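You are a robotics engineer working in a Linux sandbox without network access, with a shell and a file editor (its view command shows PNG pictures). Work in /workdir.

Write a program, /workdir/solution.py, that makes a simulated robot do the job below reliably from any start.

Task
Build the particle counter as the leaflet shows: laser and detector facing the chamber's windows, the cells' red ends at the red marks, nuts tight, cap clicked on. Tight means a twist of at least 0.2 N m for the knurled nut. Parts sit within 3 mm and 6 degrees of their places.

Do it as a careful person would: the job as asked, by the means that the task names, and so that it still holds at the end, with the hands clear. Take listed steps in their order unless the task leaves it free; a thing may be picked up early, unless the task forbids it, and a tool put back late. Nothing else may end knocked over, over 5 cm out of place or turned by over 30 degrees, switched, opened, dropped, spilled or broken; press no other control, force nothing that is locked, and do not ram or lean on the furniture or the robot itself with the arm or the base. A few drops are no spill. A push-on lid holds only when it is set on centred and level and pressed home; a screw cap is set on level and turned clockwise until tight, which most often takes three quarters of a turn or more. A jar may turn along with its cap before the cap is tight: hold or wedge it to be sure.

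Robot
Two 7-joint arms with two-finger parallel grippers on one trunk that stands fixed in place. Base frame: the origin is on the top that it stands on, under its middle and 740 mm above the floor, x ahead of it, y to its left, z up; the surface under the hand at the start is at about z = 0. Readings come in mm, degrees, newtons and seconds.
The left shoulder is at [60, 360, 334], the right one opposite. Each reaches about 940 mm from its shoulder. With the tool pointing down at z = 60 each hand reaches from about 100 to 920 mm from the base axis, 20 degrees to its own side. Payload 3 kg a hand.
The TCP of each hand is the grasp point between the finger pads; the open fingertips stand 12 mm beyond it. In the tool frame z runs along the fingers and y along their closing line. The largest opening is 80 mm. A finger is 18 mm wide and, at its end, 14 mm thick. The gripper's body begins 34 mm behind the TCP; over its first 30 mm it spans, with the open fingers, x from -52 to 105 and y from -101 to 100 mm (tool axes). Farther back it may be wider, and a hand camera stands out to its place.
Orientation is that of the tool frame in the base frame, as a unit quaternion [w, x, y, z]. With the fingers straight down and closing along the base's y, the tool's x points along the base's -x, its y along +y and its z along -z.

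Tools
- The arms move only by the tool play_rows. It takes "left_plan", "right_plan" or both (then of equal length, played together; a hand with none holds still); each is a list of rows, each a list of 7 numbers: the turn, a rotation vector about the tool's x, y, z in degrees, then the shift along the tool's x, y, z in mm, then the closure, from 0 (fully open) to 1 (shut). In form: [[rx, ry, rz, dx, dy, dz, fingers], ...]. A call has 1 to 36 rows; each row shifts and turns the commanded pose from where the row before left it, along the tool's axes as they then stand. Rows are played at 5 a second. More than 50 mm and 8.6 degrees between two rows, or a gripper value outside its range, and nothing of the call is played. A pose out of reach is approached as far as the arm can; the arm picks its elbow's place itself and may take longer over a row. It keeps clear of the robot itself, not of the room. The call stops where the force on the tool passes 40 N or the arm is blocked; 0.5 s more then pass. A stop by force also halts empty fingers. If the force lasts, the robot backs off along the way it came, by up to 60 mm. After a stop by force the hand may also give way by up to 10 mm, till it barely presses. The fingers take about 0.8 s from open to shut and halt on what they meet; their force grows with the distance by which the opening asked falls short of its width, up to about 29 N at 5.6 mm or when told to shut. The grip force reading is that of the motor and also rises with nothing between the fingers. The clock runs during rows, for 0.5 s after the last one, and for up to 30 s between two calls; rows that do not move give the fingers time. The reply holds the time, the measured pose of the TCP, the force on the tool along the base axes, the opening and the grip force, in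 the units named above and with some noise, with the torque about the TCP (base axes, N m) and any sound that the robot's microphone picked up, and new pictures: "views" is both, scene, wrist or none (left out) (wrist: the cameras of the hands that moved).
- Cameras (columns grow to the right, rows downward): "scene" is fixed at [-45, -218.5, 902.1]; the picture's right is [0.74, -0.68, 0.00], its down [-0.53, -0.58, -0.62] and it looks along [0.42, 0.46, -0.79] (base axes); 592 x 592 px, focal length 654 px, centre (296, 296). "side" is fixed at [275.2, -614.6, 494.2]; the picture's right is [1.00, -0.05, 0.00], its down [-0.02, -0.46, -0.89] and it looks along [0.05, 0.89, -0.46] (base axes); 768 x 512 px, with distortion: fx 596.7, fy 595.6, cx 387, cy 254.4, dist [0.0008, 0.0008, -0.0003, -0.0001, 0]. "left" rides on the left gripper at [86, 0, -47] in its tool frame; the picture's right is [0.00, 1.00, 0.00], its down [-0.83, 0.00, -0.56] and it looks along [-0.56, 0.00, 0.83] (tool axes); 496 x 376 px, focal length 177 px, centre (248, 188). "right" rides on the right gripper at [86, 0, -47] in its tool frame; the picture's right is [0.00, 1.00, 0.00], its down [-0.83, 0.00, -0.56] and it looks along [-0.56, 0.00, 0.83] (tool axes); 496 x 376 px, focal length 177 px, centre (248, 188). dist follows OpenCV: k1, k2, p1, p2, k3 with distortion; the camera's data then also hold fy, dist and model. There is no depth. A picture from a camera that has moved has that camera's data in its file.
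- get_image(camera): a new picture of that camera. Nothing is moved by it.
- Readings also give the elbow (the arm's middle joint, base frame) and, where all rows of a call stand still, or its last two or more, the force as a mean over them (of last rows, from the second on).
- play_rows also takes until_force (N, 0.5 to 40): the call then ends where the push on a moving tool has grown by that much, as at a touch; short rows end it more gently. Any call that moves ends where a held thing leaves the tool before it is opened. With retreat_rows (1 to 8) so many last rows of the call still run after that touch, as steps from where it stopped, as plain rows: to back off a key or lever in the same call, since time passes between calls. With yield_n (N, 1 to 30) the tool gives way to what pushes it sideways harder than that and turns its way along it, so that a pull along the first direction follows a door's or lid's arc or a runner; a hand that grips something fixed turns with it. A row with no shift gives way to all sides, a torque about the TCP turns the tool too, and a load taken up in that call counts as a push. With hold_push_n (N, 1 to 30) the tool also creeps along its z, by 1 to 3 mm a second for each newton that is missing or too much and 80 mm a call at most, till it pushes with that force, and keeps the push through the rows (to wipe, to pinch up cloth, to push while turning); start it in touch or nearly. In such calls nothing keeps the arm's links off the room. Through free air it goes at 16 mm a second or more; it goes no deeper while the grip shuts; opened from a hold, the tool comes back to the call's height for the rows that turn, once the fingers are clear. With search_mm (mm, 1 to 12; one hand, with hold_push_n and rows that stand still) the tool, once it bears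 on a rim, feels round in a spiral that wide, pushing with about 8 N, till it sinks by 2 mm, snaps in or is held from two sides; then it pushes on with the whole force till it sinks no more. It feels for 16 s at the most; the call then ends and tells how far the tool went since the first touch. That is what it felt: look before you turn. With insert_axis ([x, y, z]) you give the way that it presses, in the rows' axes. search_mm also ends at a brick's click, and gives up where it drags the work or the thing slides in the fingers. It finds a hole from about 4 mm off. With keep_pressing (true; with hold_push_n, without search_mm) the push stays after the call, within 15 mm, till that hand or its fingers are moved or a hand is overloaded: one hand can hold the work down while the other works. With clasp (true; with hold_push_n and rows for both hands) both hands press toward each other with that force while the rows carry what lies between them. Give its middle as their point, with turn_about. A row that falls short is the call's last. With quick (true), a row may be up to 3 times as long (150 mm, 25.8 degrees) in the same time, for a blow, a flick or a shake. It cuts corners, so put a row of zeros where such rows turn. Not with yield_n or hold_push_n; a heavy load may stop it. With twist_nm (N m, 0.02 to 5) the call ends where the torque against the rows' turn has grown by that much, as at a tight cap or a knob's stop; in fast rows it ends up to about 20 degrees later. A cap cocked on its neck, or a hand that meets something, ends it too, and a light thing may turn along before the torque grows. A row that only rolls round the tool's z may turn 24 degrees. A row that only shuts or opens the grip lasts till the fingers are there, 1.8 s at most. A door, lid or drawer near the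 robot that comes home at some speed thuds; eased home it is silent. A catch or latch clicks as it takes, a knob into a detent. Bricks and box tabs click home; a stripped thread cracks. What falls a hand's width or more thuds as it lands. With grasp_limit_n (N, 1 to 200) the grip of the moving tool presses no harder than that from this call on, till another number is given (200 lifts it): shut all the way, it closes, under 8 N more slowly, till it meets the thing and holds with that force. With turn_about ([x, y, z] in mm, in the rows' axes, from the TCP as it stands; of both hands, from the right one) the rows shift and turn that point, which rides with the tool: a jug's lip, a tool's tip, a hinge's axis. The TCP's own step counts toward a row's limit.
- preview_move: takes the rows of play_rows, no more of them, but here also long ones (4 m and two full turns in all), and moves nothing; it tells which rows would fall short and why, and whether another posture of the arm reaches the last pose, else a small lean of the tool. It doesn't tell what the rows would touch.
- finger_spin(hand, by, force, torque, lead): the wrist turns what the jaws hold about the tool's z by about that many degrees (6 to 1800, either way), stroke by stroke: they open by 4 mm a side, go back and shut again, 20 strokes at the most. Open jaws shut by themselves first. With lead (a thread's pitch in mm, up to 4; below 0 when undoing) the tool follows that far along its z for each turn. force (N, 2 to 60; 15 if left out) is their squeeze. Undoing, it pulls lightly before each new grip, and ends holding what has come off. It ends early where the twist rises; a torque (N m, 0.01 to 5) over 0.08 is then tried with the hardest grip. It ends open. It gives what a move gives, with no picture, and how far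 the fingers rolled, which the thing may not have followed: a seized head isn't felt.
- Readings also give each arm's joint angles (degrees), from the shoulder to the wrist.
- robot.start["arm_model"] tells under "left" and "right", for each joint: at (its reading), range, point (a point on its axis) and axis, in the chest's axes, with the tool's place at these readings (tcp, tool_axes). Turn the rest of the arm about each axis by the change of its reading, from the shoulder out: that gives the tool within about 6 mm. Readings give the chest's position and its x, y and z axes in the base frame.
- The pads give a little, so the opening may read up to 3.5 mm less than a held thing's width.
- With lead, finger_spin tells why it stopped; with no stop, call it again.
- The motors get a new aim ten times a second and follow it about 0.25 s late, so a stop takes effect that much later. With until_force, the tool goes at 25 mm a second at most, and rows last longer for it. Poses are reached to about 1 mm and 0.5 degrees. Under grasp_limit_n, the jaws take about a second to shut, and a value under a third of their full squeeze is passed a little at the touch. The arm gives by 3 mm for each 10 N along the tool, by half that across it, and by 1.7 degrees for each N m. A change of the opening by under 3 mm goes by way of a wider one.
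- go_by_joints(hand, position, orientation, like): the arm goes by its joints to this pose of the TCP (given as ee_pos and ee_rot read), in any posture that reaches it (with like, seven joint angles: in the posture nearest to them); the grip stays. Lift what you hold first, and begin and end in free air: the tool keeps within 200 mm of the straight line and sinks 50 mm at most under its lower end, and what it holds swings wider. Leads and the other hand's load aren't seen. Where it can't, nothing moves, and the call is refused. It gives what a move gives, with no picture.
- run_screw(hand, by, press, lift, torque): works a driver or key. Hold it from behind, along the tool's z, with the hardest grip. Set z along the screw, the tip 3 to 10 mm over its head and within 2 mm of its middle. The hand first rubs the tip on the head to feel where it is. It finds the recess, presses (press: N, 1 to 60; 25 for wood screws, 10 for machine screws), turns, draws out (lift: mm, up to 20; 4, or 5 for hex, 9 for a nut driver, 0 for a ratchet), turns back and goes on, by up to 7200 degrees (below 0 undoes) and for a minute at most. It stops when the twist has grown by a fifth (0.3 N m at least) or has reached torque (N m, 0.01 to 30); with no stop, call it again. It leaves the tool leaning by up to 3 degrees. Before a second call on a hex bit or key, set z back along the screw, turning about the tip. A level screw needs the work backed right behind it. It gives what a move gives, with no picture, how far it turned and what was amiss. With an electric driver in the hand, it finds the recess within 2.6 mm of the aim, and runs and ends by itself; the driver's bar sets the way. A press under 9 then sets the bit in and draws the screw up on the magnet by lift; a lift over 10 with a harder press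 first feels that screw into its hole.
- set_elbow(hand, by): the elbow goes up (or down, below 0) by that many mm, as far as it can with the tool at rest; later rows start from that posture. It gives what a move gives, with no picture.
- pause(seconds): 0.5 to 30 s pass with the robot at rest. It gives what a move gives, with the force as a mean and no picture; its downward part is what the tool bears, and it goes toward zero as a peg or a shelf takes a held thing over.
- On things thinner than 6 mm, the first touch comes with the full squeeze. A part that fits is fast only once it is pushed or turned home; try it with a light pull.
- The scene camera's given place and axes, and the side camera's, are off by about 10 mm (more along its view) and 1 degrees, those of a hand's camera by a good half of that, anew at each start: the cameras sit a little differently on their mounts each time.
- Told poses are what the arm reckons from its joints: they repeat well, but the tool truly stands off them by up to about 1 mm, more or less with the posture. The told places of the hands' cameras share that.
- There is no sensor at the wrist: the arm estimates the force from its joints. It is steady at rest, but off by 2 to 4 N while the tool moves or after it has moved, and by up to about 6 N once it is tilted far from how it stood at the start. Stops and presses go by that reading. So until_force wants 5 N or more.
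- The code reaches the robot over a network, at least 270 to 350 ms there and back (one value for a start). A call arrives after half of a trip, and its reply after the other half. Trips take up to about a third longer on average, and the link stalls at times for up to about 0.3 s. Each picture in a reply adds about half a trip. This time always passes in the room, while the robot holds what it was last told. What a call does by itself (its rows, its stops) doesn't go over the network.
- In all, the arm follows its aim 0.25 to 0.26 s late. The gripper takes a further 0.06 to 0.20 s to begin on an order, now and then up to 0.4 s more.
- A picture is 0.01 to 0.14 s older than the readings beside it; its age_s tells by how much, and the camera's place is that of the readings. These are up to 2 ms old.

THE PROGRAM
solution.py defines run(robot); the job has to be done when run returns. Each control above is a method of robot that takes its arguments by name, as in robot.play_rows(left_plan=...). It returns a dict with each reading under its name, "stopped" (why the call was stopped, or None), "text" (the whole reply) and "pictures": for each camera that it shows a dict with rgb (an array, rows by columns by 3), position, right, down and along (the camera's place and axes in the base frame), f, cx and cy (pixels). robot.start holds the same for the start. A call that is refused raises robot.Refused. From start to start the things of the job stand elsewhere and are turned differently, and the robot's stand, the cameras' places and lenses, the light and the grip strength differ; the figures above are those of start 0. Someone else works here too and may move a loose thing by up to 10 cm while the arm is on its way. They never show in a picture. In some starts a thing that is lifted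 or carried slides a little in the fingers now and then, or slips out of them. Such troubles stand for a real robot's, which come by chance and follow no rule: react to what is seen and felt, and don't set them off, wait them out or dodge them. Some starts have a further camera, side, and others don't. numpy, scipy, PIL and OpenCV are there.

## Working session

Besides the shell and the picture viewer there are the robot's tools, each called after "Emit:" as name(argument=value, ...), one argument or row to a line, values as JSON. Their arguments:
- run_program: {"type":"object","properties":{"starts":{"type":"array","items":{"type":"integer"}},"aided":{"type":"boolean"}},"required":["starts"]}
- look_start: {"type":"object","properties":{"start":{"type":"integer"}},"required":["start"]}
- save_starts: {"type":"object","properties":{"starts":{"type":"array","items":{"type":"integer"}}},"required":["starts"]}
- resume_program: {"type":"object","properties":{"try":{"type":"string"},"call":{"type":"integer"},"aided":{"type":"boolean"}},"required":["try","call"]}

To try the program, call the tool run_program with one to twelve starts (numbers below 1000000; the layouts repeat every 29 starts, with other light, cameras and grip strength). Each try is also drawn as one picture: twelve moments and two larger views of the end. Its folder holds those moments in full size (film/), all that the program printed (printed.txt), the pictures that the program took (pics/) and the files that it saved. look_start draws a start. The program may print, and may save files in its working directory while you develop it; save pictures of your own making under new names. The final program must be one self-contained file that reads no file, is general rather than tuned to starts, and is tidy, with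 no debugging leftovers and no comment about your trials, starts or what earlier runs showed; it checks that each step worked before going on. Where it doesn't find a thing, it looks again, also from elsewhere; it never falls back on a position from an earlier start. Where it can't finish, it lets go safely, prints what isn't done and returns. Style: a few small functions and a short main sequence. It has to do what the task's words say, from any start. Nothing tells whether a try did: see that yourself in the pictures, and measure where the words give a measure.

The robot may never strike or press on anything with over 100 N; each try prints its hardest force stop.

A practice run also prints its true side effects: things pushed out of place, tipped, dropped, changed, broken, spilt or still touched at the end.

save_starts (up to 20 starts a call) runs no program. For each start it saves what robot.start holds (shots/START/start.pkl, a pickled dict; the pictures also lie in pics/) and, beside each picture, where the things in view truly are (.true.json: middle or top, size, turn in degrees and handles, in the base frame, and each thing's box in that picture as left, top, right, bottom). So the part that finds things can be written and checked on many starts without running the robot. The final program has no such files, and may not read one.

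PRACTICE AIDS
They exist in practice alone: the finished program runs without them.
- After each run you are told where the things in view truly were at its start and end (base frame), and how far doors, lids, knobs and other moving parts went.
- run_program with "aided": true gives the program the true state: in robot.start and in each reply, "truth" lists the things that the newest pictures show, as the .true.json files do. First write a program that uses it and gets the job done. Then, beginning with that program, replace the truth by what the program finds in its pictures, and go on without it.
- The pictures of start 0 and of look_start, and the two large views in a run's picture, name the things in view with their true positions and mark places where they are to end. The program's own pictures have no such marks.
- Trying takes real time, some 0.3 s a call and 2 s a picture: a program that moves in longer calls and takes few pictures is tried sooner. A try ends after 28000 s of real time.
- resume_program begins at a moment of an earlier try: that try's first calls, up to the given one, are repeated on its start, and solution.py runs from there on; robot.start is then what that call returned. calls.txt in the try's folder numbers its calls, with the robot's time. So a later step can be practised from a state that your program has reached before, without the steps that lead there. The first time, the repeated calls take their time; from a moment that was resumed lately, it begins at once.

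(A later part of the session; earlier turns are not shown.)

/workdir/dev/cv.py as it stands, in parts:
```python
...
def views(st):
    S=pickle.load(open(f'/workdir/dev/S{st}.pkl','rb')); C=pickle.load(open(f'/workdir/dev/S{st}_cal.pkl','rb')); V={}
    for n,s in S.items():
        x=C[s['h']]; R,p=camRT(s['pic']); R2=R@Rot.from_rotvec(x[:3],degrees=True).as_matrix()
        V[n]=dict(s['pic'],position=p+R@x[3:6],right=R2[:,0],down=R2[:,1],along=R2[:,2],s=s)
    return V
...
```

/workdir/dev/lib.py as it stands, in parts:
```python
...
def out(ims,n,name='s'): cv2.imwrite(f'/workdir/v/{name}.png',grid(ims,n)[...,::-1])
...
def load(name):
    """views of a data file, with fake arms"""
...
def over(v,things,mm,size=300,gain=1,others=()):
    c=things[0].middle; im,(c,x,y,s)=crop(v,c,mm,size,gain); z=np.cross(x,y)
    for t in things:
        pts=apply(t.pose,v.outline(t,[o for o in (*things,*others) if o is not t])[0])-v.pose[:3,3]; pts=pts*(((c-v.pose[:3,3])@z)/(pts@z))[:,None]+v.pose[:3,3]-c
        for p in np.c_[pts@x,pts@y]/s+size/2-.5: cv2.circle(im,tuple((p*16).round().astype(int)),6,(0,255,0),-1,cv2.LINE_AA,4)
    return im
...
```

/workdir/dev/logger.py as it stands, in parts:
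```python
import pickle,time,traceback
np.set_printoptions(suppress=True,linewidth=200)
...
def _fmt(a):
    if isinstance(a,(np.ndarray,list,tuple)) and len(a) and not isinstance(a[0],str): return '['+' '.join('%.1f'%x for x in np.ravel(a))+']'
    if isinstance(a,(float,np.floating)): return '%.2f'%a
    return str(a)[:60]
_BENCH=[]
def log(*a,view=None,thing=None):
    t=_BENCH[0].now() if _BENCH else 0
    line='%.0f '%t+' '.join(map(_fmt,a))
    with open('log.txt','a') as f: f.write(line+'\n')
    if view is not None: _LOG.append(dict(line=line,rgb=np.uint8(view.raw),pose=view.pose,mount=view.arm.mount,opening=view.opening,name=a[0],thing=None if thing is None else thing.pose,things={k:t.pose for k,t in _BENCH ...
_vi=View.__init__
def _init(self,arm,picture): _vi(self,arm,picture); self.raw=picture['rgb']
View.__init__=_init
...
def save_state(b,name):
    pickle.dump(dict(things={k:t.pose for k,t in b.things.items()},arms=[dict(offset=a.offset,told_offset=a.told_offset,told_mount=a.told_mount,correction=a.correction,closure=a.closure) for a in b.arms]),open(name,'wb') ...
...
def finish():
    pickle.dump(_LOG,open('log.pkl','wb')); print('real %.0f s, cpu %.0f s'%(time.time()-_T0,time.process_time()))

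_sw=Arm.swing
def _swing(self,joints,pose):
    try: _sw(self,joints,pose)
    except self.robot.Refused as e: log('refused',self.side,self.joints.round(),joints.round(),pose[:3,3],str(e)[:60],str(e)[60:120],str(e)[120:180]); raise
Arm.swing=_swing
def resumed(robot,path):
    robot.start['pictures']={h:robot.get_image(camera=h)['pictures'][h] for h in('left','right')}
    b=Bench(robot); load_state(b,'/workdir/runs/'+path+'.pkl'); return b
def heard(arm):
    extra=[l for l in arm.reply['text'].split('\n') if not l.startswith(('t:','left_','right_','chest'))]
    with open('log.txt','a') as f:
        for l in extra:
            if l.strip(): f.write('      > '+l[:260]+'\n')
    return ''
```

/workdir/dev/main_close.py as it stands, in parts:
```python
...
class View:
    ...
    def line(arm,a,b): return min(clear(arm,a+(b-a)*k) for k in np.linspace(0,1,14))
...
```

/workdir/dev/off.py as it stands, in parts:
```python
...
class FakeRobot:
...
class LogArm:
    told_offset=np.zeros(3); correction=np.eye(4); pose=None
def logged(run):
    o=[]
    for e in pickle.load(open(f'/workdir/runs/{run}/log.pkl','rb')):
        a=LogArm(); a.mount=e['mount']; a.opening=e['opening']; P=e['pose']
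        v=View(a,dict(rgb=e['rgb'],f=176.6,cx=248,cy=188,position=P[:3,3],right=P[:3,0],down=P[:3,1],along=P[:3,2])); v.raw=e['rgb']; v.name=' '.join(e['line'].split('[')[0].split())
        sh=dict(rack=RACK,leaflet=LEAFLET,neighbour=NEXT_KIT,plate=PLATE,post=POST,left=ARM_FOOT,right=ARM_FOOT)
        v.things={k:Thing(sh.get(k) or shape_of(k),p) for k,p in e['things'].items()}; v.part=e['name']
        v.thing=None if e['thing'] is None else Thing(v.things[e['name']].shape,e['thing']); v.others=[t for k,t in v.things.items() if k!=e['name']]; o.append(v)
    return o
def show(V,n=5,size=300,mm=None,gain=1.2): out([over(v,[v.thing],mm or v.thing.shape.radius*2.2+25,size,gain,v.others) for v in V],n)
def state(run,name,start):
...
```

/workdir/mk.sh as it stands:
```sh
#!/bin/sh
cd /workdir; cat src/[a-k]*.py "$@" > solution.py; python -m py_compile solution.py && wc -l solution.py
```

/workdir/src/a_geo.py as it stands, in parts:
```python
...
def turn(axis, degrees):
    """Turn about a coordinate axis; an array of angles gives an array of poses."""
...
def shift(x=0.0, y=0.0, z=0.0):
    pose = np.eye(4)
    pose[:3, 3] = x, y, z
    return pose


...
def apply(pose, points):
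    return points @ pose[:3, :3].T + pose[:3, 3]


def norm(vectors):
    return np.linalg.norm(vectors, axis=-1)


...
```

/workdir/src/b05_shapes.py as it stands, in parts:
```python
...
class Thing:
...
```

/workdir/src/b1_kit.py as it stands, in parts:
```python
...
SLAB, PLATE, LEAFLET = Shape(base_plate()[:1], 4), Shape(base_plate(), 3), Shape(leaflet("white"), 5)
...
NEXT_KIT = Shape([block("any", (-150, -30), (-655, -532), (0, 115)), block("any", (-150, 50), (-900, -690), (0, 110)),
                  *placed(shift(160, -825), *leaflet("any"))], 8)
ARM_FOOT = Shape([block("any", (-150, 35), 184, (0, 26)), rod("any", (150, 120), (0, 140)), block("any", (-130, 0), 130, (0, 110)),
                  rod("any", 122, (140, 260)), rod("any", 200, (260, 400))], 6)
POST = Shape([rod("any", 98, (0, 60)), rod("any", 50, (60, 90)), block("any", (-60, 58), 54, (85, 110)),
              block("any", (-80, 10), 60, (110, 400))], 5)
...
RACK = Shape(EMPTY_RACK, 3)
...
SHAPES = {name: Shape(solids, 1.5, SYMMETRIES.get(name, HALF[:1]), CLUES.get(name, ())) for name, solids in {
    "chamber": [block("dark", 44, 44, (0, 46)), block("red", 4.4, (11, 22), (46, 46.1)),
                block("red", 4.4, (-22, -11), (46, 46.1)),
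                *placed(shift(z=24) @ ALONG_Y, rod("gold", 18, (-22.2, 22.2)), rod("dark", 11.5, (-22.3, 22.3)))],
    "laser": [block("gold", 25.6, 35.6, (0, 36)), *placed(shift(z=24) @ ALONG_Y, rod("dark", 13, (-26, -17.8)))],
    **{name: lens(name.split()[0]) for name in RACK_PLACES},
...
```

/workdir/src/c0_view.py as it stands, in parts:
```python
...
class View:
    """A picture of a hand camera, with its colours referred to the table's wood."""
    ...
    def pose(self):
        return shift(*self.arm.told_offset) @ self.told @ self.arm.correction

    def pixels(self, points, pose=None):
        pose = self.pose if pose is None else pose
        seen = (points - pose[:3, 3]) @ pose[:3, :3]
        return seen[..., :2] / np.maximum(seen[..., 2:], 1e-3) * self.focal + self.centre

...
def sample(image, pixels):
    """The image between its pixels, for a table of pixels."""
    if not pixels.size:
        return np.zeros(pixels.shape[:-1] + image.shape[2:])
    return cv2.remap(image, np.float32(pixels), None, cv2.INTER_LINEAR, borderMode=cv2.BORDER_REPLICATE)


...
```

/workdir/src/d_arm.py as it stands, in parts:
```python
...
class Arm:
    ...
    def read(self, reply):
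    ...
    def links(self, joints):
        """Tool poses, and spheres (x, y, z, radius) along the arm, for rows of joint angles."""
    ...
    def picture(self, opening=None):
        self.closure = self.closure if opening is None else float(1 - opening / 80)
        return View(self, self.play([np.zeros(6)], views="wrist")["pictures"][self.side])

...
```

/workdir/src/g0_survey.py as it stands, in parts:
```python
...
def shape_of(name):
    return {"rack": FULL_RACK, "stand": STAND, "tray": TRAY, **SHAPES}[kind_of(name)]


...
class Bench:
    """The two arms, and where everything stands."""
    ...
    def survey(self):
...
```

View /workdir/runs/016_start0/film.png

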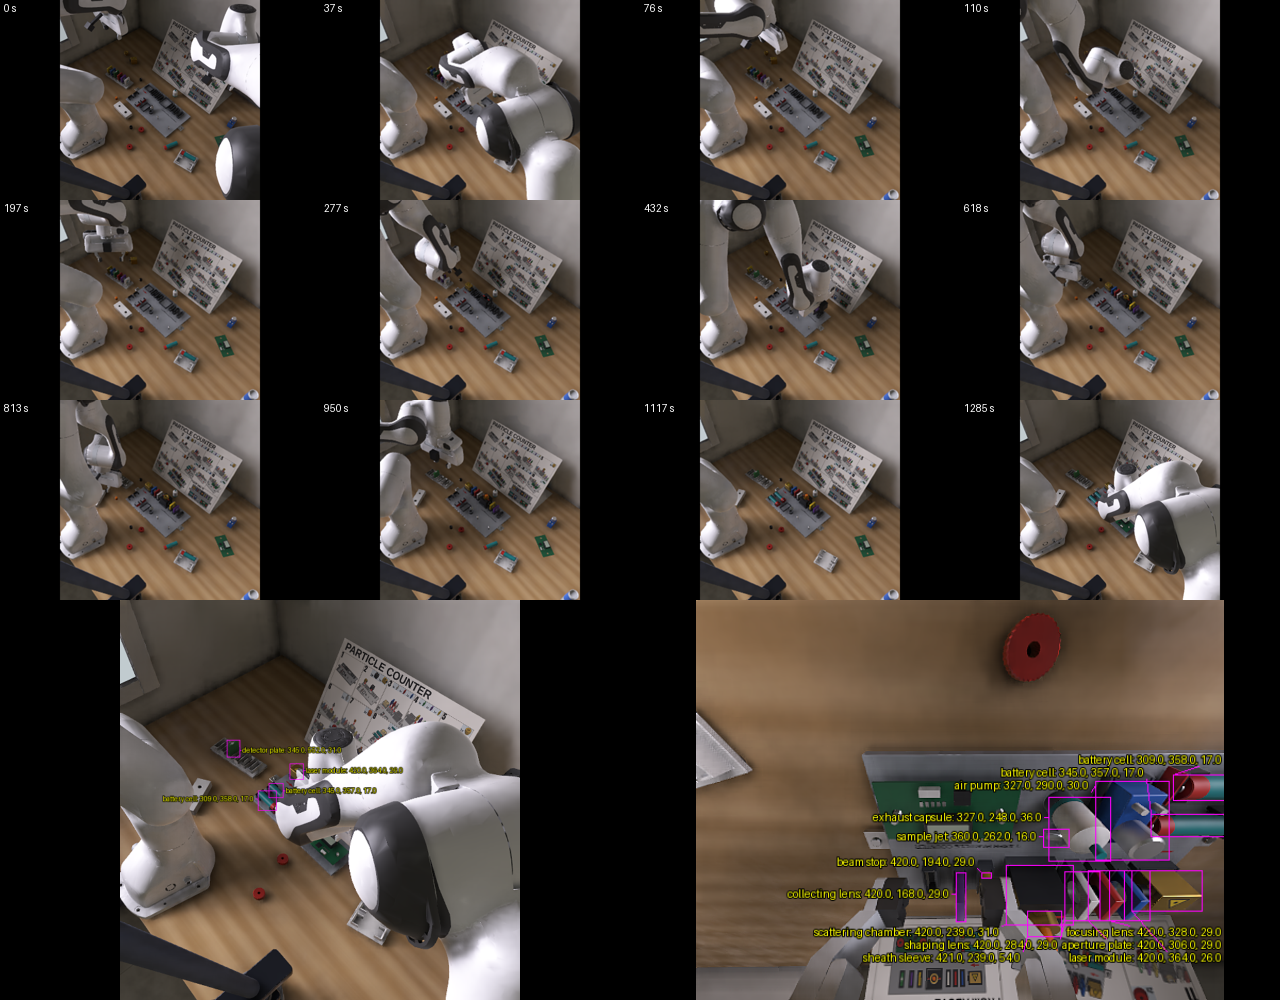

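```bash
cd /workdir; grep -v "      >" runs/016_start0/log.txt | awk '$1>=137' | grep -v "surveyed\|lens\|laser\|chamber\|lifted None\|refused" | sed 's/stopped in row [0-9]* (\(left\|right\) hand): //; s/the force on the tool changed/F/' | uniq | cut -c1-150 | awk '($1<760 || $1>985) && !/cap located/' | head -120
```

```text
191 jet located 0.34 [230.9 396.4 7.8] [-0.0 1.0 0.0]
468 sleeve plan left 0.54 0.10 0.04
477 sleeve seen 0.41 [-0.3 0.0 0.0 -0.0 -0.0 0.3]
480 sleeve left down None [-0.9 0.3 -0.6 0.0 0.2 -0.1] slant -1.00
481 sleeve shut -0.70 [-0.8 0.2 -0.6 0.0 0.2 -0.0] [-0.2 0.2 2.1]
482 sleeve in hand 0.40 0.43 0.43 [-0.6 0.0 -0.1 0.0 -1.1 0.0]
491 sleeve in hand 0.44 0.49 0.49 [-0.4 -0.0 -0.2 -0.0 -0.8 -0.0]
491 sleeve seat [0.2 -0.2 -0.0] slant -1.00
497 sleeve lowered F [0.5 -0.3 -0.9] [-0.3 1.9 2.3] 
501 sleeve seen 0.35 [0.1 0.8 0.0 -0.0 -0.0 -0.4]
501 jet no plan
501 jet plan left 0.45 8.88 1.43
525 jet plan left 0.45 9.02 1.96
541 jet plan left 2.23 8.02 1.98
562 jet seen 0.33 [-2.9 0.0 39.2 -0.0 179.5 0.0]
562 jet plan left 2.23 6.35 1.50
572 jet seen 0.33 [0.0 0.0 0.1 -0.0 -0.1 0.0]
575 jet left down None [-0.1 0.1 0.2 -0.0 0.2 -0.2] slant -0.71
577 jet shut -2.40 [-0.0 0.1 0.2 -0.1 0.2 -0.1] [-1.0 0.5 1.9]
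578 jet in hand 0.21 0.27 0.30 [-4.9 -0.0 7.0 0.0 -0.0 -0.0]
588 jet in hand 0.21 0.26 0.31 [-5.6 -0.0 7.6 0.0 -9.8 -0.0]
593 jet lowered F [-0.0 -0.3 0.7] [0.6 2.6 2.1] 
596 jet seen 0.33 [-0.7 -0.4 41.4 -89.3 154.6 0.0]
596 jet no plan
596 jet plan left 0.45 1.44 1.41
607 jet seen 0.33 [0.2 0.1 0.5 0.3 -0.5 -0.0]
610 jet left down None [0.6 -0.5 0.2 -0.2 -0.1 0.3] slant -0.87
612 jet shut -2.20 [0.6 -0.5 0.2 -0.2 -0.1 0.4] [-1.3 2.2 1.8]
613 jet in hand 0.22 0.27 0.32 [-6.3 0.0 6.0 -0.0 -10.2 0.0]
618 jet in hand 0.22 0.25 0.31 [-6.0 0.0 5.9 -0.0 -10.1 0.0]
623 jet lowered F [-0.4 -0.8 0.1] [-1.3 1.1 2.9] 
627 jet seen 0.34 [1.3 0.3 -1.3 0.2 -0.9 -0.0]
627 jet no plan
627 jet plan left 0.45 1.42 1.42
639 jet seen 0.35 [-0.0 -0.0 -0.3 0.0 -0.2 0.0]
643 jet left down None [-0.2 0.7 -0.5 0.1 -0.2 0.1] slant -0.87
644 jet shut -2.40 [-0.3 0.7 -0.6 -0.0 -0.2 0.0] [-0.4 2.0 2.8]
645 jet in hand 0.23 0.30 0.32 [-6.6 0.0 5.9 -0.0 -10.3 0.0]
650 jet in hand 0.23 0.30 0.31 [-6.5 -0.0 5.9 -0.0 -10.2 0.0]
655 jet lowered F [0.0 0.1 -0.1] [-0.1 2.5 0.1] 
658 jet seen 0.36 [-0.0 -0.0 -1.0 0.2 -0.7 -0.0]
658 jet no plan
658 jet plan left 0.45 1.45 1.41
672 jet seen 0.36 [0.1 0.0 -0.1 -0.1 0.2 -0.0]
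676 jet left down None [-0.6 0.4 0.2 0.2 -0.0 -0.1] slant -0.87
678 jet shut -2.40 [-0.5 0.4 0.2 0.2 -0.0 -0.1] [1.1 1.1 0.8]
678 jet in hand 0.23 0.27 0.32 [-6.4 0.0 6.0 -0.0 -10.2 0.0]
683 jet in hand 0.23 0.25 0.31 [-6.3 -0.0 6.0 -0.0 -10.2 0.0]
688 jet lowered F [0.4 0.6 0.1] [0.1 0.7 1.2] 
692 jet seen 0.35 [-0.1 -0.0 -0.7 0.1 -0.5 -0.0]
692 jet no plan
692 jet plan left 0.45 1.45 1.41
703 jet seen 0.34 [-0.0 -0.0 -0.1 0.0 -0.1 -0.0]
706 jet left down None [0.4 0.5 -0.1 0.4 0.1 -0.2] slant -0.87
708 jet shut -2.40 [0.4 0.4 -0.1 0.4 0.1 -0.2] [0.7 1.9 1.7]
709 jet in hand 0.21 0.26 0.32 [-6.2 0.0 6.2 -0.0 -10.1 0.0]
709 jet SLID
713 jet in hand 0.31 0.31 0.31 [-0.0 0.0 0.1 -0.0 -0.1 0.0]
718 jet lowered None [0.0 0.5 -4.4] [0.6 1.4 3.6] 
722 jet seen 0.33 [-1.7 2.9 -0.8 0.5 0.3 -0.0]
722 jet no plan
722 jet plan left 0.45 1.42 1.41
734 jet seen 0.34 [-0.5 0.9 0.2 -0.0 -0.0 0.0]
737 jet left down None [-0.0 0.2 -0.0 0.7 0.1 0.0] slant -0.87
739 jet shut -2.20 [-0.0 0.1 -0.3 0.3 0.2 -0.2] [-1.9 1.9 2.1]
740 jet in hand 0.23 0.30 0.32 [-6.5 0.0 5.6 -0.0 -10.2 0.0]
744 jet in hand 0.23 0.30 0.31 [-6.4 0.0 5.6 -0.0 -10.2 0.0]
749 jet lowered F [-0.2 0.2 -0.3] [-0.3 1.4 0.9] 
754 jet seen 0.35 [0.6 0.2 -0.8 0.3 -1.1 -0.0]
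754 jet no plan
754 jet plan left 0.45 1.43 1.42
1048 cap TROUBLE the cap was not found
1048 cell 1 plan right 0.42 0.37 1.56
1055 cell 1 seen 0.59 [-0.3 -0.7 0.0 0.0 -0.0 -0.5]
1058 cell 1 right down None [-0.7 0.3 -0.3 0.0 0.2 -0.2] slant -1.00
1060 cell 1 shut -0.90 [-0.8 0.3 -0.4 0.0 0.2 -0.2] [0.6 0.7 -1.3]
1061 cell 1 in hand 0.49 0.55 0.55 [0.5 0.2 -0.6 0.0 0.5 0.3]
1067 cell 1 in hand 0.50 0.55 0.55 [0.6 -0.0 -0.7 0.0 0.7 0.0]
1067 cell 1 seat [-0.1 -0.0 0.1] slant -1.00
1073 cell 1 lowered the force on the tool change [0.3 0.7 -0.1] [0.0 -1.5 -0.4] 
1077 cell 1 seen 0.57 [0.5 0.3 -0.0 0.0 0.0 0.4]
1077 cell 2 plan right 0.41 0.63 3.22
1086 cell 2 seen 0.61 [0.0 -1.2 0.0 0.0 -0.0 0.3]
1089 cell 2 right down None [0.2 -0.3 -0.7 -0.0 0.3 -0.1] slant -1.00
1090 cell 2 shut -0.70 [0.1 -0.2 -0.7 -0.0 0.3 -0.1] [-0.5 -0.3 0.4]
1092 cell 2 in hand 0.35 0.37 0.37 [-2.3 -0.1 1.4 -0.0 -2.0 0.0]
1099 cell 2 in hand 0.57 0.58 0.58 [0.4 -0.0 -0.3 0.0 0.5 0.0]
1099 cell 2 seat [-0.0 -0.1 0.3] slant -1.00
1104 cell 2 lowered the force on the tool change [-0.1 0.7 -0.1] [-0.8 -0.5 0.6] 
1108 cell 2 seen 0.56 [0.4 1.6 0.0 0.0 0.0 0.3]
1108 spacer 1 plan left 0.56 0.52 0.95
1121 spacer 1 seen 0.48 [-0.2 0.5 -0.0 0.0 0.0 -0.2]
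1124 spacer 1 left down None [-0.2 -0.5 -0.2 -0.1 -0.0 0.2] slant -0.97
1126 spacer 1 shut -0.60 [-0.2 -0.5 -0.1 -0.1 -0.0 0.2] [-0.9 0.6 1.4]
1127 spacer 1 in hand 0.50 0.51 0.59 [-0.7 0.0 0.3 -0.0 10.0 -0.0]
1133 spacer 1 in hand 0.42 0.48 0.48 [-0.2 -0.0 -0.1 0.0 -0.0 0.0]
1133 spacer 1 seat [0.1 -0.4 -0.2] slant -0.97
1138 spacer 1 lowered F [-0.0 -0.3 0.1] [-0.8 2.5 1.8] 
1142 spacer 1 seen 0.44 [0.3 -0.5 -0.0 0.0 -0.0 0.2]
1142 spacer 2 plan right 0.57 0.87 0.78
1154 spacer 2 seen 0.53 [0.5 0.6 -0.0 0.0 -0.0 -0.2]
1157 spacer 2 right down None [-0.4 0.4 -0.6 -0.2 0.2 0.1] slant -1.00
1158 spacer 2 shut -0.60 [-0.4 0.4 -0.7 -0.1 0.1 0.1] [0.8 -0.7 1.2]
1159 spacer 2 in hand 0.41 0.38 0.42 [0.6 0.0 0.2 0.0 11.3 -0.0]
1164 spacer 2 in hand 0.43 0.57 0.57 [-1.2 0.0 0.8 -0.0 3.3 0.0]
1164 spacer 2 SLID
1164 spacer 2 seat [0.2 0.1 0.2] slant -1.00
1168 spacer 2 lowered F [-0.2 0.3 23.3] [-0.8 0.2 2.2] 
1172 spacer 2 pressed it sank and bears again, or  [-1.9 0.6 -0.7] [0.3 -1.1 1.7] 
1176 spacer 2 seen 0.45 [-0.7 -0.3 0.0 -0.0 -0.0 -0.5]
1176 capsule plan right 0.29 1.04 0.25
1188 capsule seen 0.63 [0.7 0.3 -0.0 -0.0 -0.0 0.3]
1191 capsule right down None [-0.3 -0.5 -0.9 0.1 0.1 -0.1] slant -1.00
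1192 capsule shut -1.10 [-0.2 -0.5 -1.0 0.1 0.1 -0.1] [0.4 -0.1 0.8]
1193 capsule in hand 0.50 0.55 0.55 [-0.4 -0.0 0.0 0.0 -0.7 -0.0]
1200 capsule in hand 0.55 0.58 0.58 [-0.2 -0.0 -0.1 0.0 -0.8 0.0]
1200 capsule seat [0.4 -0.0 0.0] slant -1.00
1203 capsule lowered F [0.4 1.7 38.8] [-0.9 0.6 4.0] 
1211 capsule pressed it sank and bears again, or  [-0.3 0.3 0.6] [-0.4 -0.5 0.6] 
1216 capsule seen 0.32 [0.5 0.6 -0.0 0.0 -0.0 0.0]
```

```bash
cd /workdir; cat dev/lib.py | sed -n 1,86p | cut -c1-220 | grep -n "^def " ; df -h /workdir | tail -1; rm -f v/s.png; cat > dev/t15.py <<'E'
exec(open('/workdir/dev/off.py').read())
V=logged('016_start0')
W=[v for v in V if v.part=='jet'][:4]; G=[v for v in V if v.part=='green lens'][:4]
ims=[over(v,[v.thing,v.things['stand']],150,300,1.2,[]) for v in W]+[over(v,[v.thing],70,300,1.5,v.others) for v in G]
J=Thing(SHAPES['jet'],shift(341,254,8))
K=[v for v in V if v.name.split()[-2]=='hand' and v.part in('chamber','laser','white lens','red lens') and norm(v.pose[:3,3]-J.middle)<200][:4]
ims+=[over(v,[J],90,300,1.2,[]) for v in K]
out(ims,4)
E
timeout 200 python dev/t15.py
```

```text
7:def grid(ims,n):
12:def out(ims,n,name='s'): cv2.imwrite(f'/workdir/v/{name}.png',grid(ims,n)[...,::-1])
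18:def load(name):
34:def draw(v,things,others=(),f=3,box=None,matches=False,gain=1,size=None):
50:def data(n):
64:def crop(v,c,mm,size=300,gain=1):
69:def nearest(V,c,n,pad=15):
72:def over(v,things,mm,size=300,gain=1,others=()):
80:def true_things(tr):
/dev/vda        252G  2.5G   79G   4% /
```

View /workdir/v/s.png

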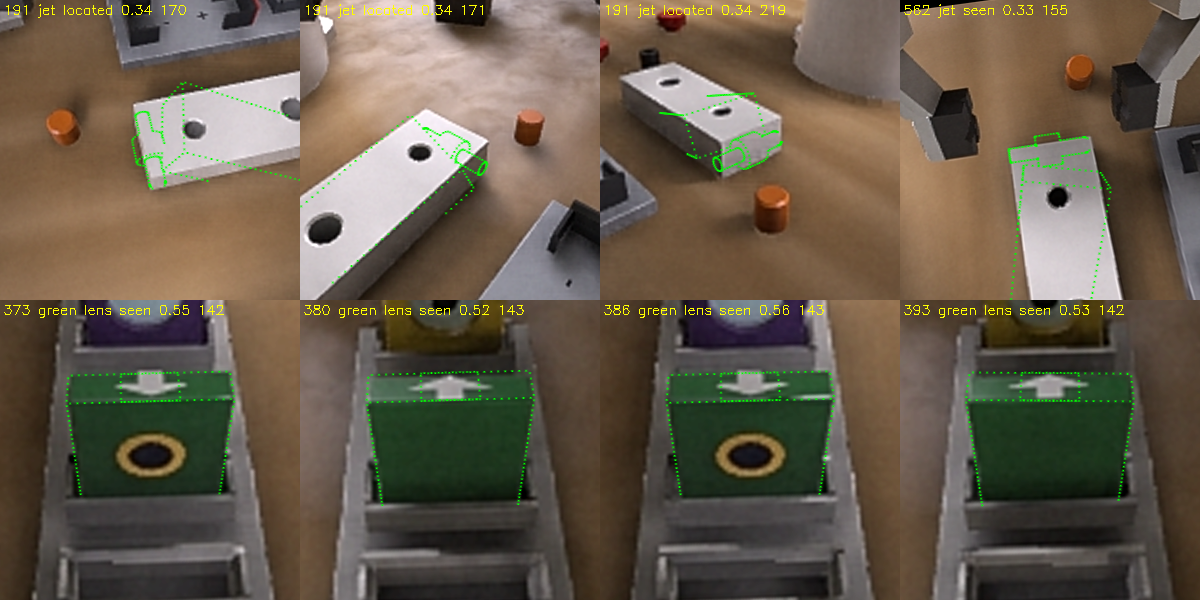

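```bash
cd /workdir; ls runs/016_start9 runs/016_start9/pics | head -20; cat runs/016_start9/pics/$(ls runs/016_start9/pics | grep json | tail -1) | tr -d ' \n'; echo; ls runs/016_start9/film; python - <<'E'
import cv2,glob,numpy as np
ims=[cv2.imread(sorted(glob.glob(f'/workdir/runs/016_start{n}/film/*'))[k]) for n in (9,13) for k in (-3,)]
print([i.shape for i in ims]); 
a=[cv2.imread(f'/workdir/runs/016_start{n}/film.png')[600:,100:540] for n in (9,13)]
cv2.imwrite('/workdir/v/s.png',np.hstack(a))
E
```

```text
runs/016_start9:
calls.txt
film
film.png
log.pkl
pics
printed.txt
solution.py

runs/016_start9/pics:
000_left.json
000_left.png
000_right.json
000_right.png
000_scene.json
000_scene.png
000_side.json
000_side.png
003_left.json
003_left.png
{"position":[283.2,490.0,254.5],"right":[0.6327,0.7743,0.0049],"down":[0.7475,-0.6124,0.2573],"along":[0.2022,-0.1591,-0.9663],"f":176.6,"cx":248.0,"cy":188.0,"age_s":0.034}
00_0s.png
01_10s.png
02_16s.png
03_27s.png
04_41s.png
05_53s.png
06_59s.png
07_72s.png
08_84s.png
09_95s.png
10_101s.png
11_109s.png
[(400, 640, 3), (400, 640, 3)]
```

View /workdir/v/s.png

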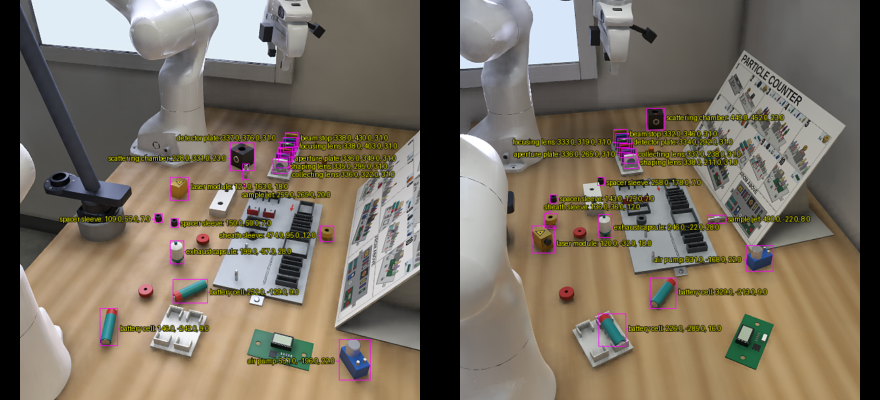

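```bash
cd /workdir; python - <<'E'
s=open('dev/logger.py').read()
old=s[s.index('def _swing'):s.index('Arm.swing=_swing')]
new='''def _swing(self,joints,pose):
    j0=self.joints; res='ok'
    try: _sw(self,joints,pose)
    except self.robot.Refused as e: res='refused '+str(e)[:40].replace(' ','_'); raise
    except Trouble: res='stopped'; log('STOPPED',self.side,j0.round(),joints.round(),self.joints.round()); heard(self); raise
    finally:
        with open('swings.txt','a') as f: f.write(' '.join([self.side]+['%.1f'%x for x in np.r_[j0,joints,self.joints]]+[res])+'\\n')
'''
s=s.replace(old,new)
s=s.replace("def _init(self,arm,picture): _vi(self,arm,picture); self.raw=picture['rgb']","""_VIEWS=[]
def _init(self,arm,picture): _vi(self,arm,picture); self.raw=picture['rgb']; self.t=arm.reply['t']; _VIEWS.append(self)""")
s=s.replace("""    pickle.dump(_LOG,open('log.pkl','wb'));""","""    pickle.dump([dict(png=cv2.imencode('.png',np.uint8(v.raw))[1],pose=v.pose,mount=v.arm.mount,opening=v.opening,f=v.focal,t=v.t,side=v.arm.side) for v in _VIEWS],open('views.pkl','wb'))
    pickle.dump(_LOG,open('log.pkl','wb'));""")
s=s.replace("_LOG.append(dict(line=line,rgb=np.uint8(view.raw),pose=view.pose,mount=view.arm.mount,opening=view.opening,name=a[0]","_LOG.append(dict(line=line,view=_VIEWS.index(view),name=a[0]")
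s=s.replace("""if not l.startswith(('t:','left_','right_','chest'))]""","""if not l.startswith(('t:','left_','right_','chest','left joints allow','right joints allow')) and 'changed by as much' not in l]""")
s=s.replace("    return str(a)[:60]","    return re.sub(r'stopped in row \\d+ \\(\\w+ hand\\): ','',str(a)).replace('the force on the tool changed by as much as was asked','F')[:40].split(';')[0]").replace("import pickle,","import re,pickle,")
s+='''
_fa=Bench.find_all
def _find_all(self,views): _fa(self,views); save_state(self,'found.pkl'); log('found',len(views))
Bench.find_all=_find_all
'''
open('dev/logger.py','w').write(s)
s=open('dev/off.py').read()
old=s[s.index('def logged(run):'):s.index('def show(V')]
new='''FIXED=dict(rack=RACK,leaflet=LEAFLET,neighbour=NEXT_KIT,plate=PLATE,post=POST,left=ARM_FOOT,right=ARM_FOOT)
def all_views(run):
    o=[]
    for e in pickle.load(open(f'/workdir/runs/{run}/views.pkl','rb')):
        a=LogArm(); a.mount=e['mount']; a.opening=e['opening']; P=e['pose']; rgb=cv2.imdecode(e['png'],1)
        v=View(a,dict(rgb=rgb,f=e['f'],cx=248,cy=188,position=P[:3,3],right=P[:3,0],down=P[:3,1],along=P[:3,2])); v.raw=rgb; v.t=e['t']; v.name='%.0f'%v.t; o.append(v)
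    return o
def logged(run):
    o=[]; A=all_views(run)
    for e in pickle.load(open(f'/workdir/runs/{run}/log.pkl','rb')):
        v=copy.copy(A[e['view']]); v.name=' '.join(e['line'].split('[')[0].split())
        v.things={k:Thing(FIXED.get(k) or shape_of(k),p) for k,p in e['things'].items()}; v.part=e['name']
        v.thing=None if e['thing'] is None else Thing(v.things[e['name']].shape,e['thing']); v.others=[t for k,t in v.things.items() if k!=e['name']]; o.append(v)
    return o
'''
# keep a reader for the old log format
s=s.replace(old,old.replace('def logged(','def logged_old(')+new)
open('dev/off.py','w').write(s)
E
cat > dev/main_survey.py <<'E'
def run(robot):
    b=Bench(robot)
    try: b.survey(); save_state(b,'survey.pkl')
    except Exception as e: print(repr(e))
    finally: finish()
E
./mk.sh dev/logger.py dev/main_survey.py
rm -f v/s.png; cat > dev/t15.py <<'E'
exec(open('/workdir/dev/off.py').read())
V=logged_old('016_start0')
G=[v for v in V if v.part=='green lens'][:1]; v=G[0]
for flip in (0,180):
    T=v.thing.pose@turn(Z,flip); x,z=np.meshgrid(np.arange(-20,20,.1),np.arange(45,5,-.1)); P=apply(T,np.stack([x,0*x+4,z],-1))
    if flip: im=sample(v.raw,v.pixels(P)).copy()
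for k in range(0,400,50): cv2.line(im,(k,0),(k,8),(255,255,0)); cv2.line(im,(0,k),(8,k),(255,255,0))
out([im],1)
E
timeout 200 python dev/t15.py
```

```text
1575 solution.py
```

View /workdir/v/s.png

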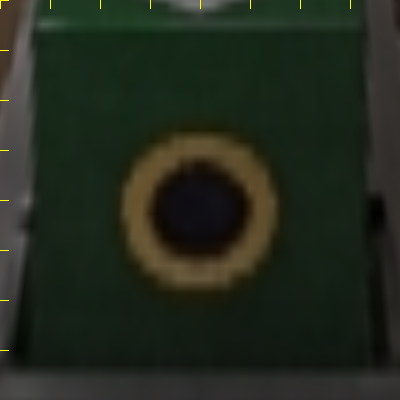

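Emit:
run_program(
  starts=[9],
)

```text
start 9: the program ran to its end; ended at 108 s after 50 calls; force stops 0; side effects: none; picture: runs/017_start9/film.png
truly, at the start (base frame, mm): focusing lens middle [338.0, 403.0, 31.0], turned -91.0 degrees; aperture plate middle [336.0, 349.0, 31.0], turned -91.0 degrees; shaping lens middle [335.0, 295.0, 31.0], turned -91.0 degrees; beam stop middle [338.0, 430.0, 31.0], turned -91.0 degrees; collecting lens middle [336.0, 322.0, 31.0], turned -91.0 degrees; detector plate middle [337.0, 376.0, 31.0], turned -91.0 degrees; laser module middle [121.0, 163.0, 18.0], turned 77.0 degrees; scattering chamber middle [228.0, 331.0, 23.0], turned -116.0 degrees; sheath sleeve middle [474.0, 95.0, 12.0], turned -27.0 degrees; sample jet middle [255.0, 269.0, 20.0], turned -166.0 degrees; exhaust capsule middle [199.0, -57.0, 28.0], turned -146.0 degrees; air pump middle [551.0, -196.0, 22.0], turned 37.0 degrees; battery cell middle [146.0, -242.0, 9.0], turned 109.0 degrees; battery cell middle [252.0, -129.0, 9.0], turned -131.0 degrees; spacer sleeve middle [150.0, 50.0, 7.0], turned -29.0 degrees; spacer sleeve middle [109.0, 55.0, 7.0], turned -40.0 degrees
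truly, at the end (base frame, mm): focusing lens middle [338.0, 403.0, 31.0], turned -91.0 degrees; aperture plate middle [336.0, 349.0, 31.0], turned -91.0 degrees; shaping lens middle [335.0, 295.0, 31.0], turned -91.0 degrees; beam stop middle [338.0, 430.0, 31.0], turned -91.0 degrees; collecting lens middle [336.0, 322.0, 31.0], turned -91.0 degrees; detector plate middle [337.0, 376.0, 31.0], turned -91.0 degrees; laser module middle [121.0, 163.0, 18.0], turned 77.0 degrees; scattering chamber middle [228.0, 331.0, 23.0], turned -116.0 degrees; sheath sleeve middle [474.0, 95.0, 12.0], turned -27.0 degrees; sample jet middle [255.0, 269.0, 20.0], turned -166.0 degrees; exhaust capsule middle [199.0, -57.0, 28.0], turned -146.0 degrees; air pump middle [551.0, -196.0, 22.0], turned 37.0 degrees; battery cell middle [146.0, -242.0, 9.0], turned 109.0 degrees; battery cell middle [252.0, -129.0, 9.0], turned -131.0 degrees; spacer sleeve middle [150.0, 50.0, 7.0], turned -29.0 degrees; spacer sleeve middle [109.0, 55.0, 7.0], turned -40.0 degrees
Trouble('the left arm was stopped on its way')
real 79 s, cpu 5 s
```

```bash
cd /workdir; cat runs/017_start9/log.txt; tail -4 runs/017_start9/swings.txt; grep -c . runs/017_start9/swings.txt; grep refused runs/017_start9/swings.txt
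```

```text
108 STOPPED left [-2.0 -24.0 -10.0 166.0 -24.0 52.0 -33.0] [21.0 -68.0 -49.0 170.0 -43.0 79.0 -137.0] [17.0 -64.0 -45.0 171.0 -39.0 75.0 -139.0]
      > the left forearm leant on something, up to 48 N
      > hardest press of base, trunk or arm so far: 48 N
      > stops so far: 1
      > stopped (left hand): the arm was blocked (forearm on something outside); the commanded pose is now the measured one
left 46.9 7.4 0.5 143.6 -29.1 63.8 -21.3 36.1 8.5 9.9 151.6 -4.3 20.0 -115.0 33.9 8.6 12.0 151.6 -4.5 19.9 -114.7 ok
left 33.9 8.6 12.0 151.6 -4.6 20.0 -114.6 -31.5 1.3 28.9 139.0 -1.5 58.9 -1.0 -20.8 1.3 18.1 138.9 -0.9 58.8 -1.2 ok
left -20.7 1.3 18.1 138.9 -1.0 58.8 -1.3 -1.6 -24.3 -10.6 166.4 -24.0 52.7 -33.0 -1.6 -24.4 -10.6 166.5 -24.1 52.4 -33.1 ok
left -1.6 -24.3 -10.5 166.4 -24.0 52.5 -32.9 20.9 -68.1 -48.5 170.1 -42.8 78.6 -137.0 17.0 -64.1 -44.6 170.7 -39.4 75.1 -138.7 stopped
27
```

```bash
cd /workdir; cat > dev/t16.py <<'E'
exec(open('/workdir/dev/off.py').read())
b=Bench(FakeRobot(pickle.load(open('/workdir/shots/9/start.pkl','rb')))); a=b.arms[0]
np.set_printoptions(suppress=True,linewidth=200)
for q in [(17,-64.1,-44.6,170.7,-39.4,75.1,-138.7),(-54,-62,72,169,67,66,-43),(-45,-65,58,168,54,69,-53),(-4,-63,6,168,6,68,-14)]:
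    T,S=a.links(np.array(q,float)); print(T[0,:3,3].round(), S[0][[0,3,4,5,6,7,8]].round().astype(int).tolist())
print(a.limits.T,a.shoulder,a.signs)
E
timeout 100 python dev/t16.py; python - <<'E'
import cv2,numpy as np
a=cv2.imread('/workdir/runs/017_start9/film/11_108s.png'); b=cv2.imread('/workdir/runs/017_start9/pics/000_side.png'); c=cv2.imread('/workdir/runs/017_start9/pics/000_scene.png')
print(a.shape); h=512; r=lambda i:cv2.resize(i,(i.shape[1]*h//i.shape[0],h))
cv2.imwrite('/workdir/v/s.png',np.hstack([r(a),r(c)]))
E
```

```text
[286. 458. 244.] [[60, 360, 334, 95], [-171, 491, 525, 100], [-44, 525, 549, 75], [39, 510, 519, 85], [123, 495, 490, 100], [216, 478, 457, 100], [306, 465, 493, 65]]
[350. 347. 170.] [[60, 360, 334, 95], [-34, 98, 505, 100], [97, 115, 492, 75], [158, 171, 455, 85], [218, 226, 418, 100], [286, 288, 377, 100], [351, 347, 420, 65]]
[352. 335. 230.] [[60, 360, 334, 95], [-80, 121, 507, 100], [52, 130, 521, 75], [122, 178, 492, 85], [193, 226, 464, 100], [271, 280, 433, 100], [342, 328, 480, 65]]
[321. 349. 335.] [[60, 360, 334, 95], [-183, 334, 550, 100], [-61, 332, 603, 75], [26, 336, 579, 85], [112, 340, 556, 100], [209, 345, 530, 100], [291, 349, 583, 65]]
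[[-164.  -99. -164.    6. -164.  -33. -209.]
 [ 164.   99.  164.  174.  164.  179.  119.]] [ 59.9 360.  334. ] [-1.  1. -1.  1. -1.  1. -1.]
(400, 640, 3)
```

View /workdir/v/s.png

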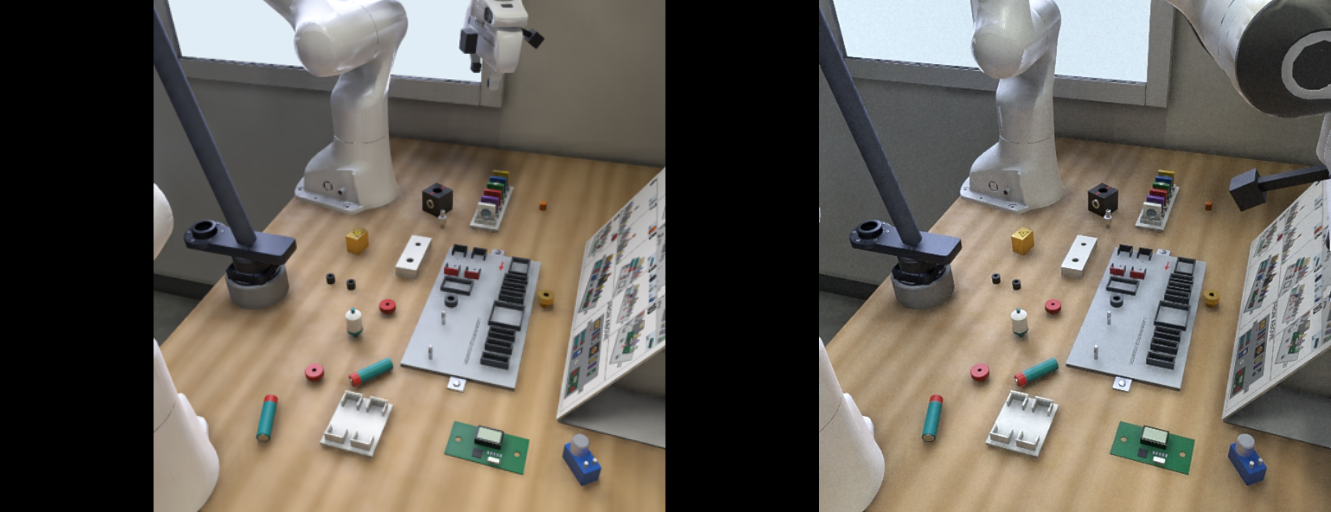

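```bash
cd /workdir; python - <<'E'
import cv2,numpy as np,json
a=cv2.imread('runs/017_start9/pics/000_side.png'); c=cv2.imread('runs/017_start9/pics/000_scene.png')
print(open('runs/017_start9/pics/000_side.json').read().replace(' ','').replace('\n','')); print(open('runs/017_start9/pics/000_scene.json').read().replace(' ','').replace('\n',''))
A=cv2.resize(a[0:260,60:520],None,fx=2,fy=2); C=cv2.resize(c[0:260,200:500],None,fx=2,fy=2)
cv2.imwrite('v/s.png',np.hstack([A,C]))
E
```

```text
{"position":[40.1,147.2,1068.2],"right":[-0.528,-0.8492,0.0],"down":[-0.8125,0.5052,-0.2908],"along":[0.247,-0.1536,-0.9568],"f":612.6,"cx":387.0,"cy":254.4,"fy":611.4,"dist":[0.0008,0.0008,-0.0003,-0.0001,0],"model":"radial","age_s":0.034}
{"position":[491.6,-657.8,652.5],"right":[0.9516,0.3073,0.0],"down":[0.1872,-0.5798,-0.7929],"along":[-0.2436,0.7546,-0.6093],"f":673.2,"cx":296.0,"cy":296.0,"age_s":0.025}
```

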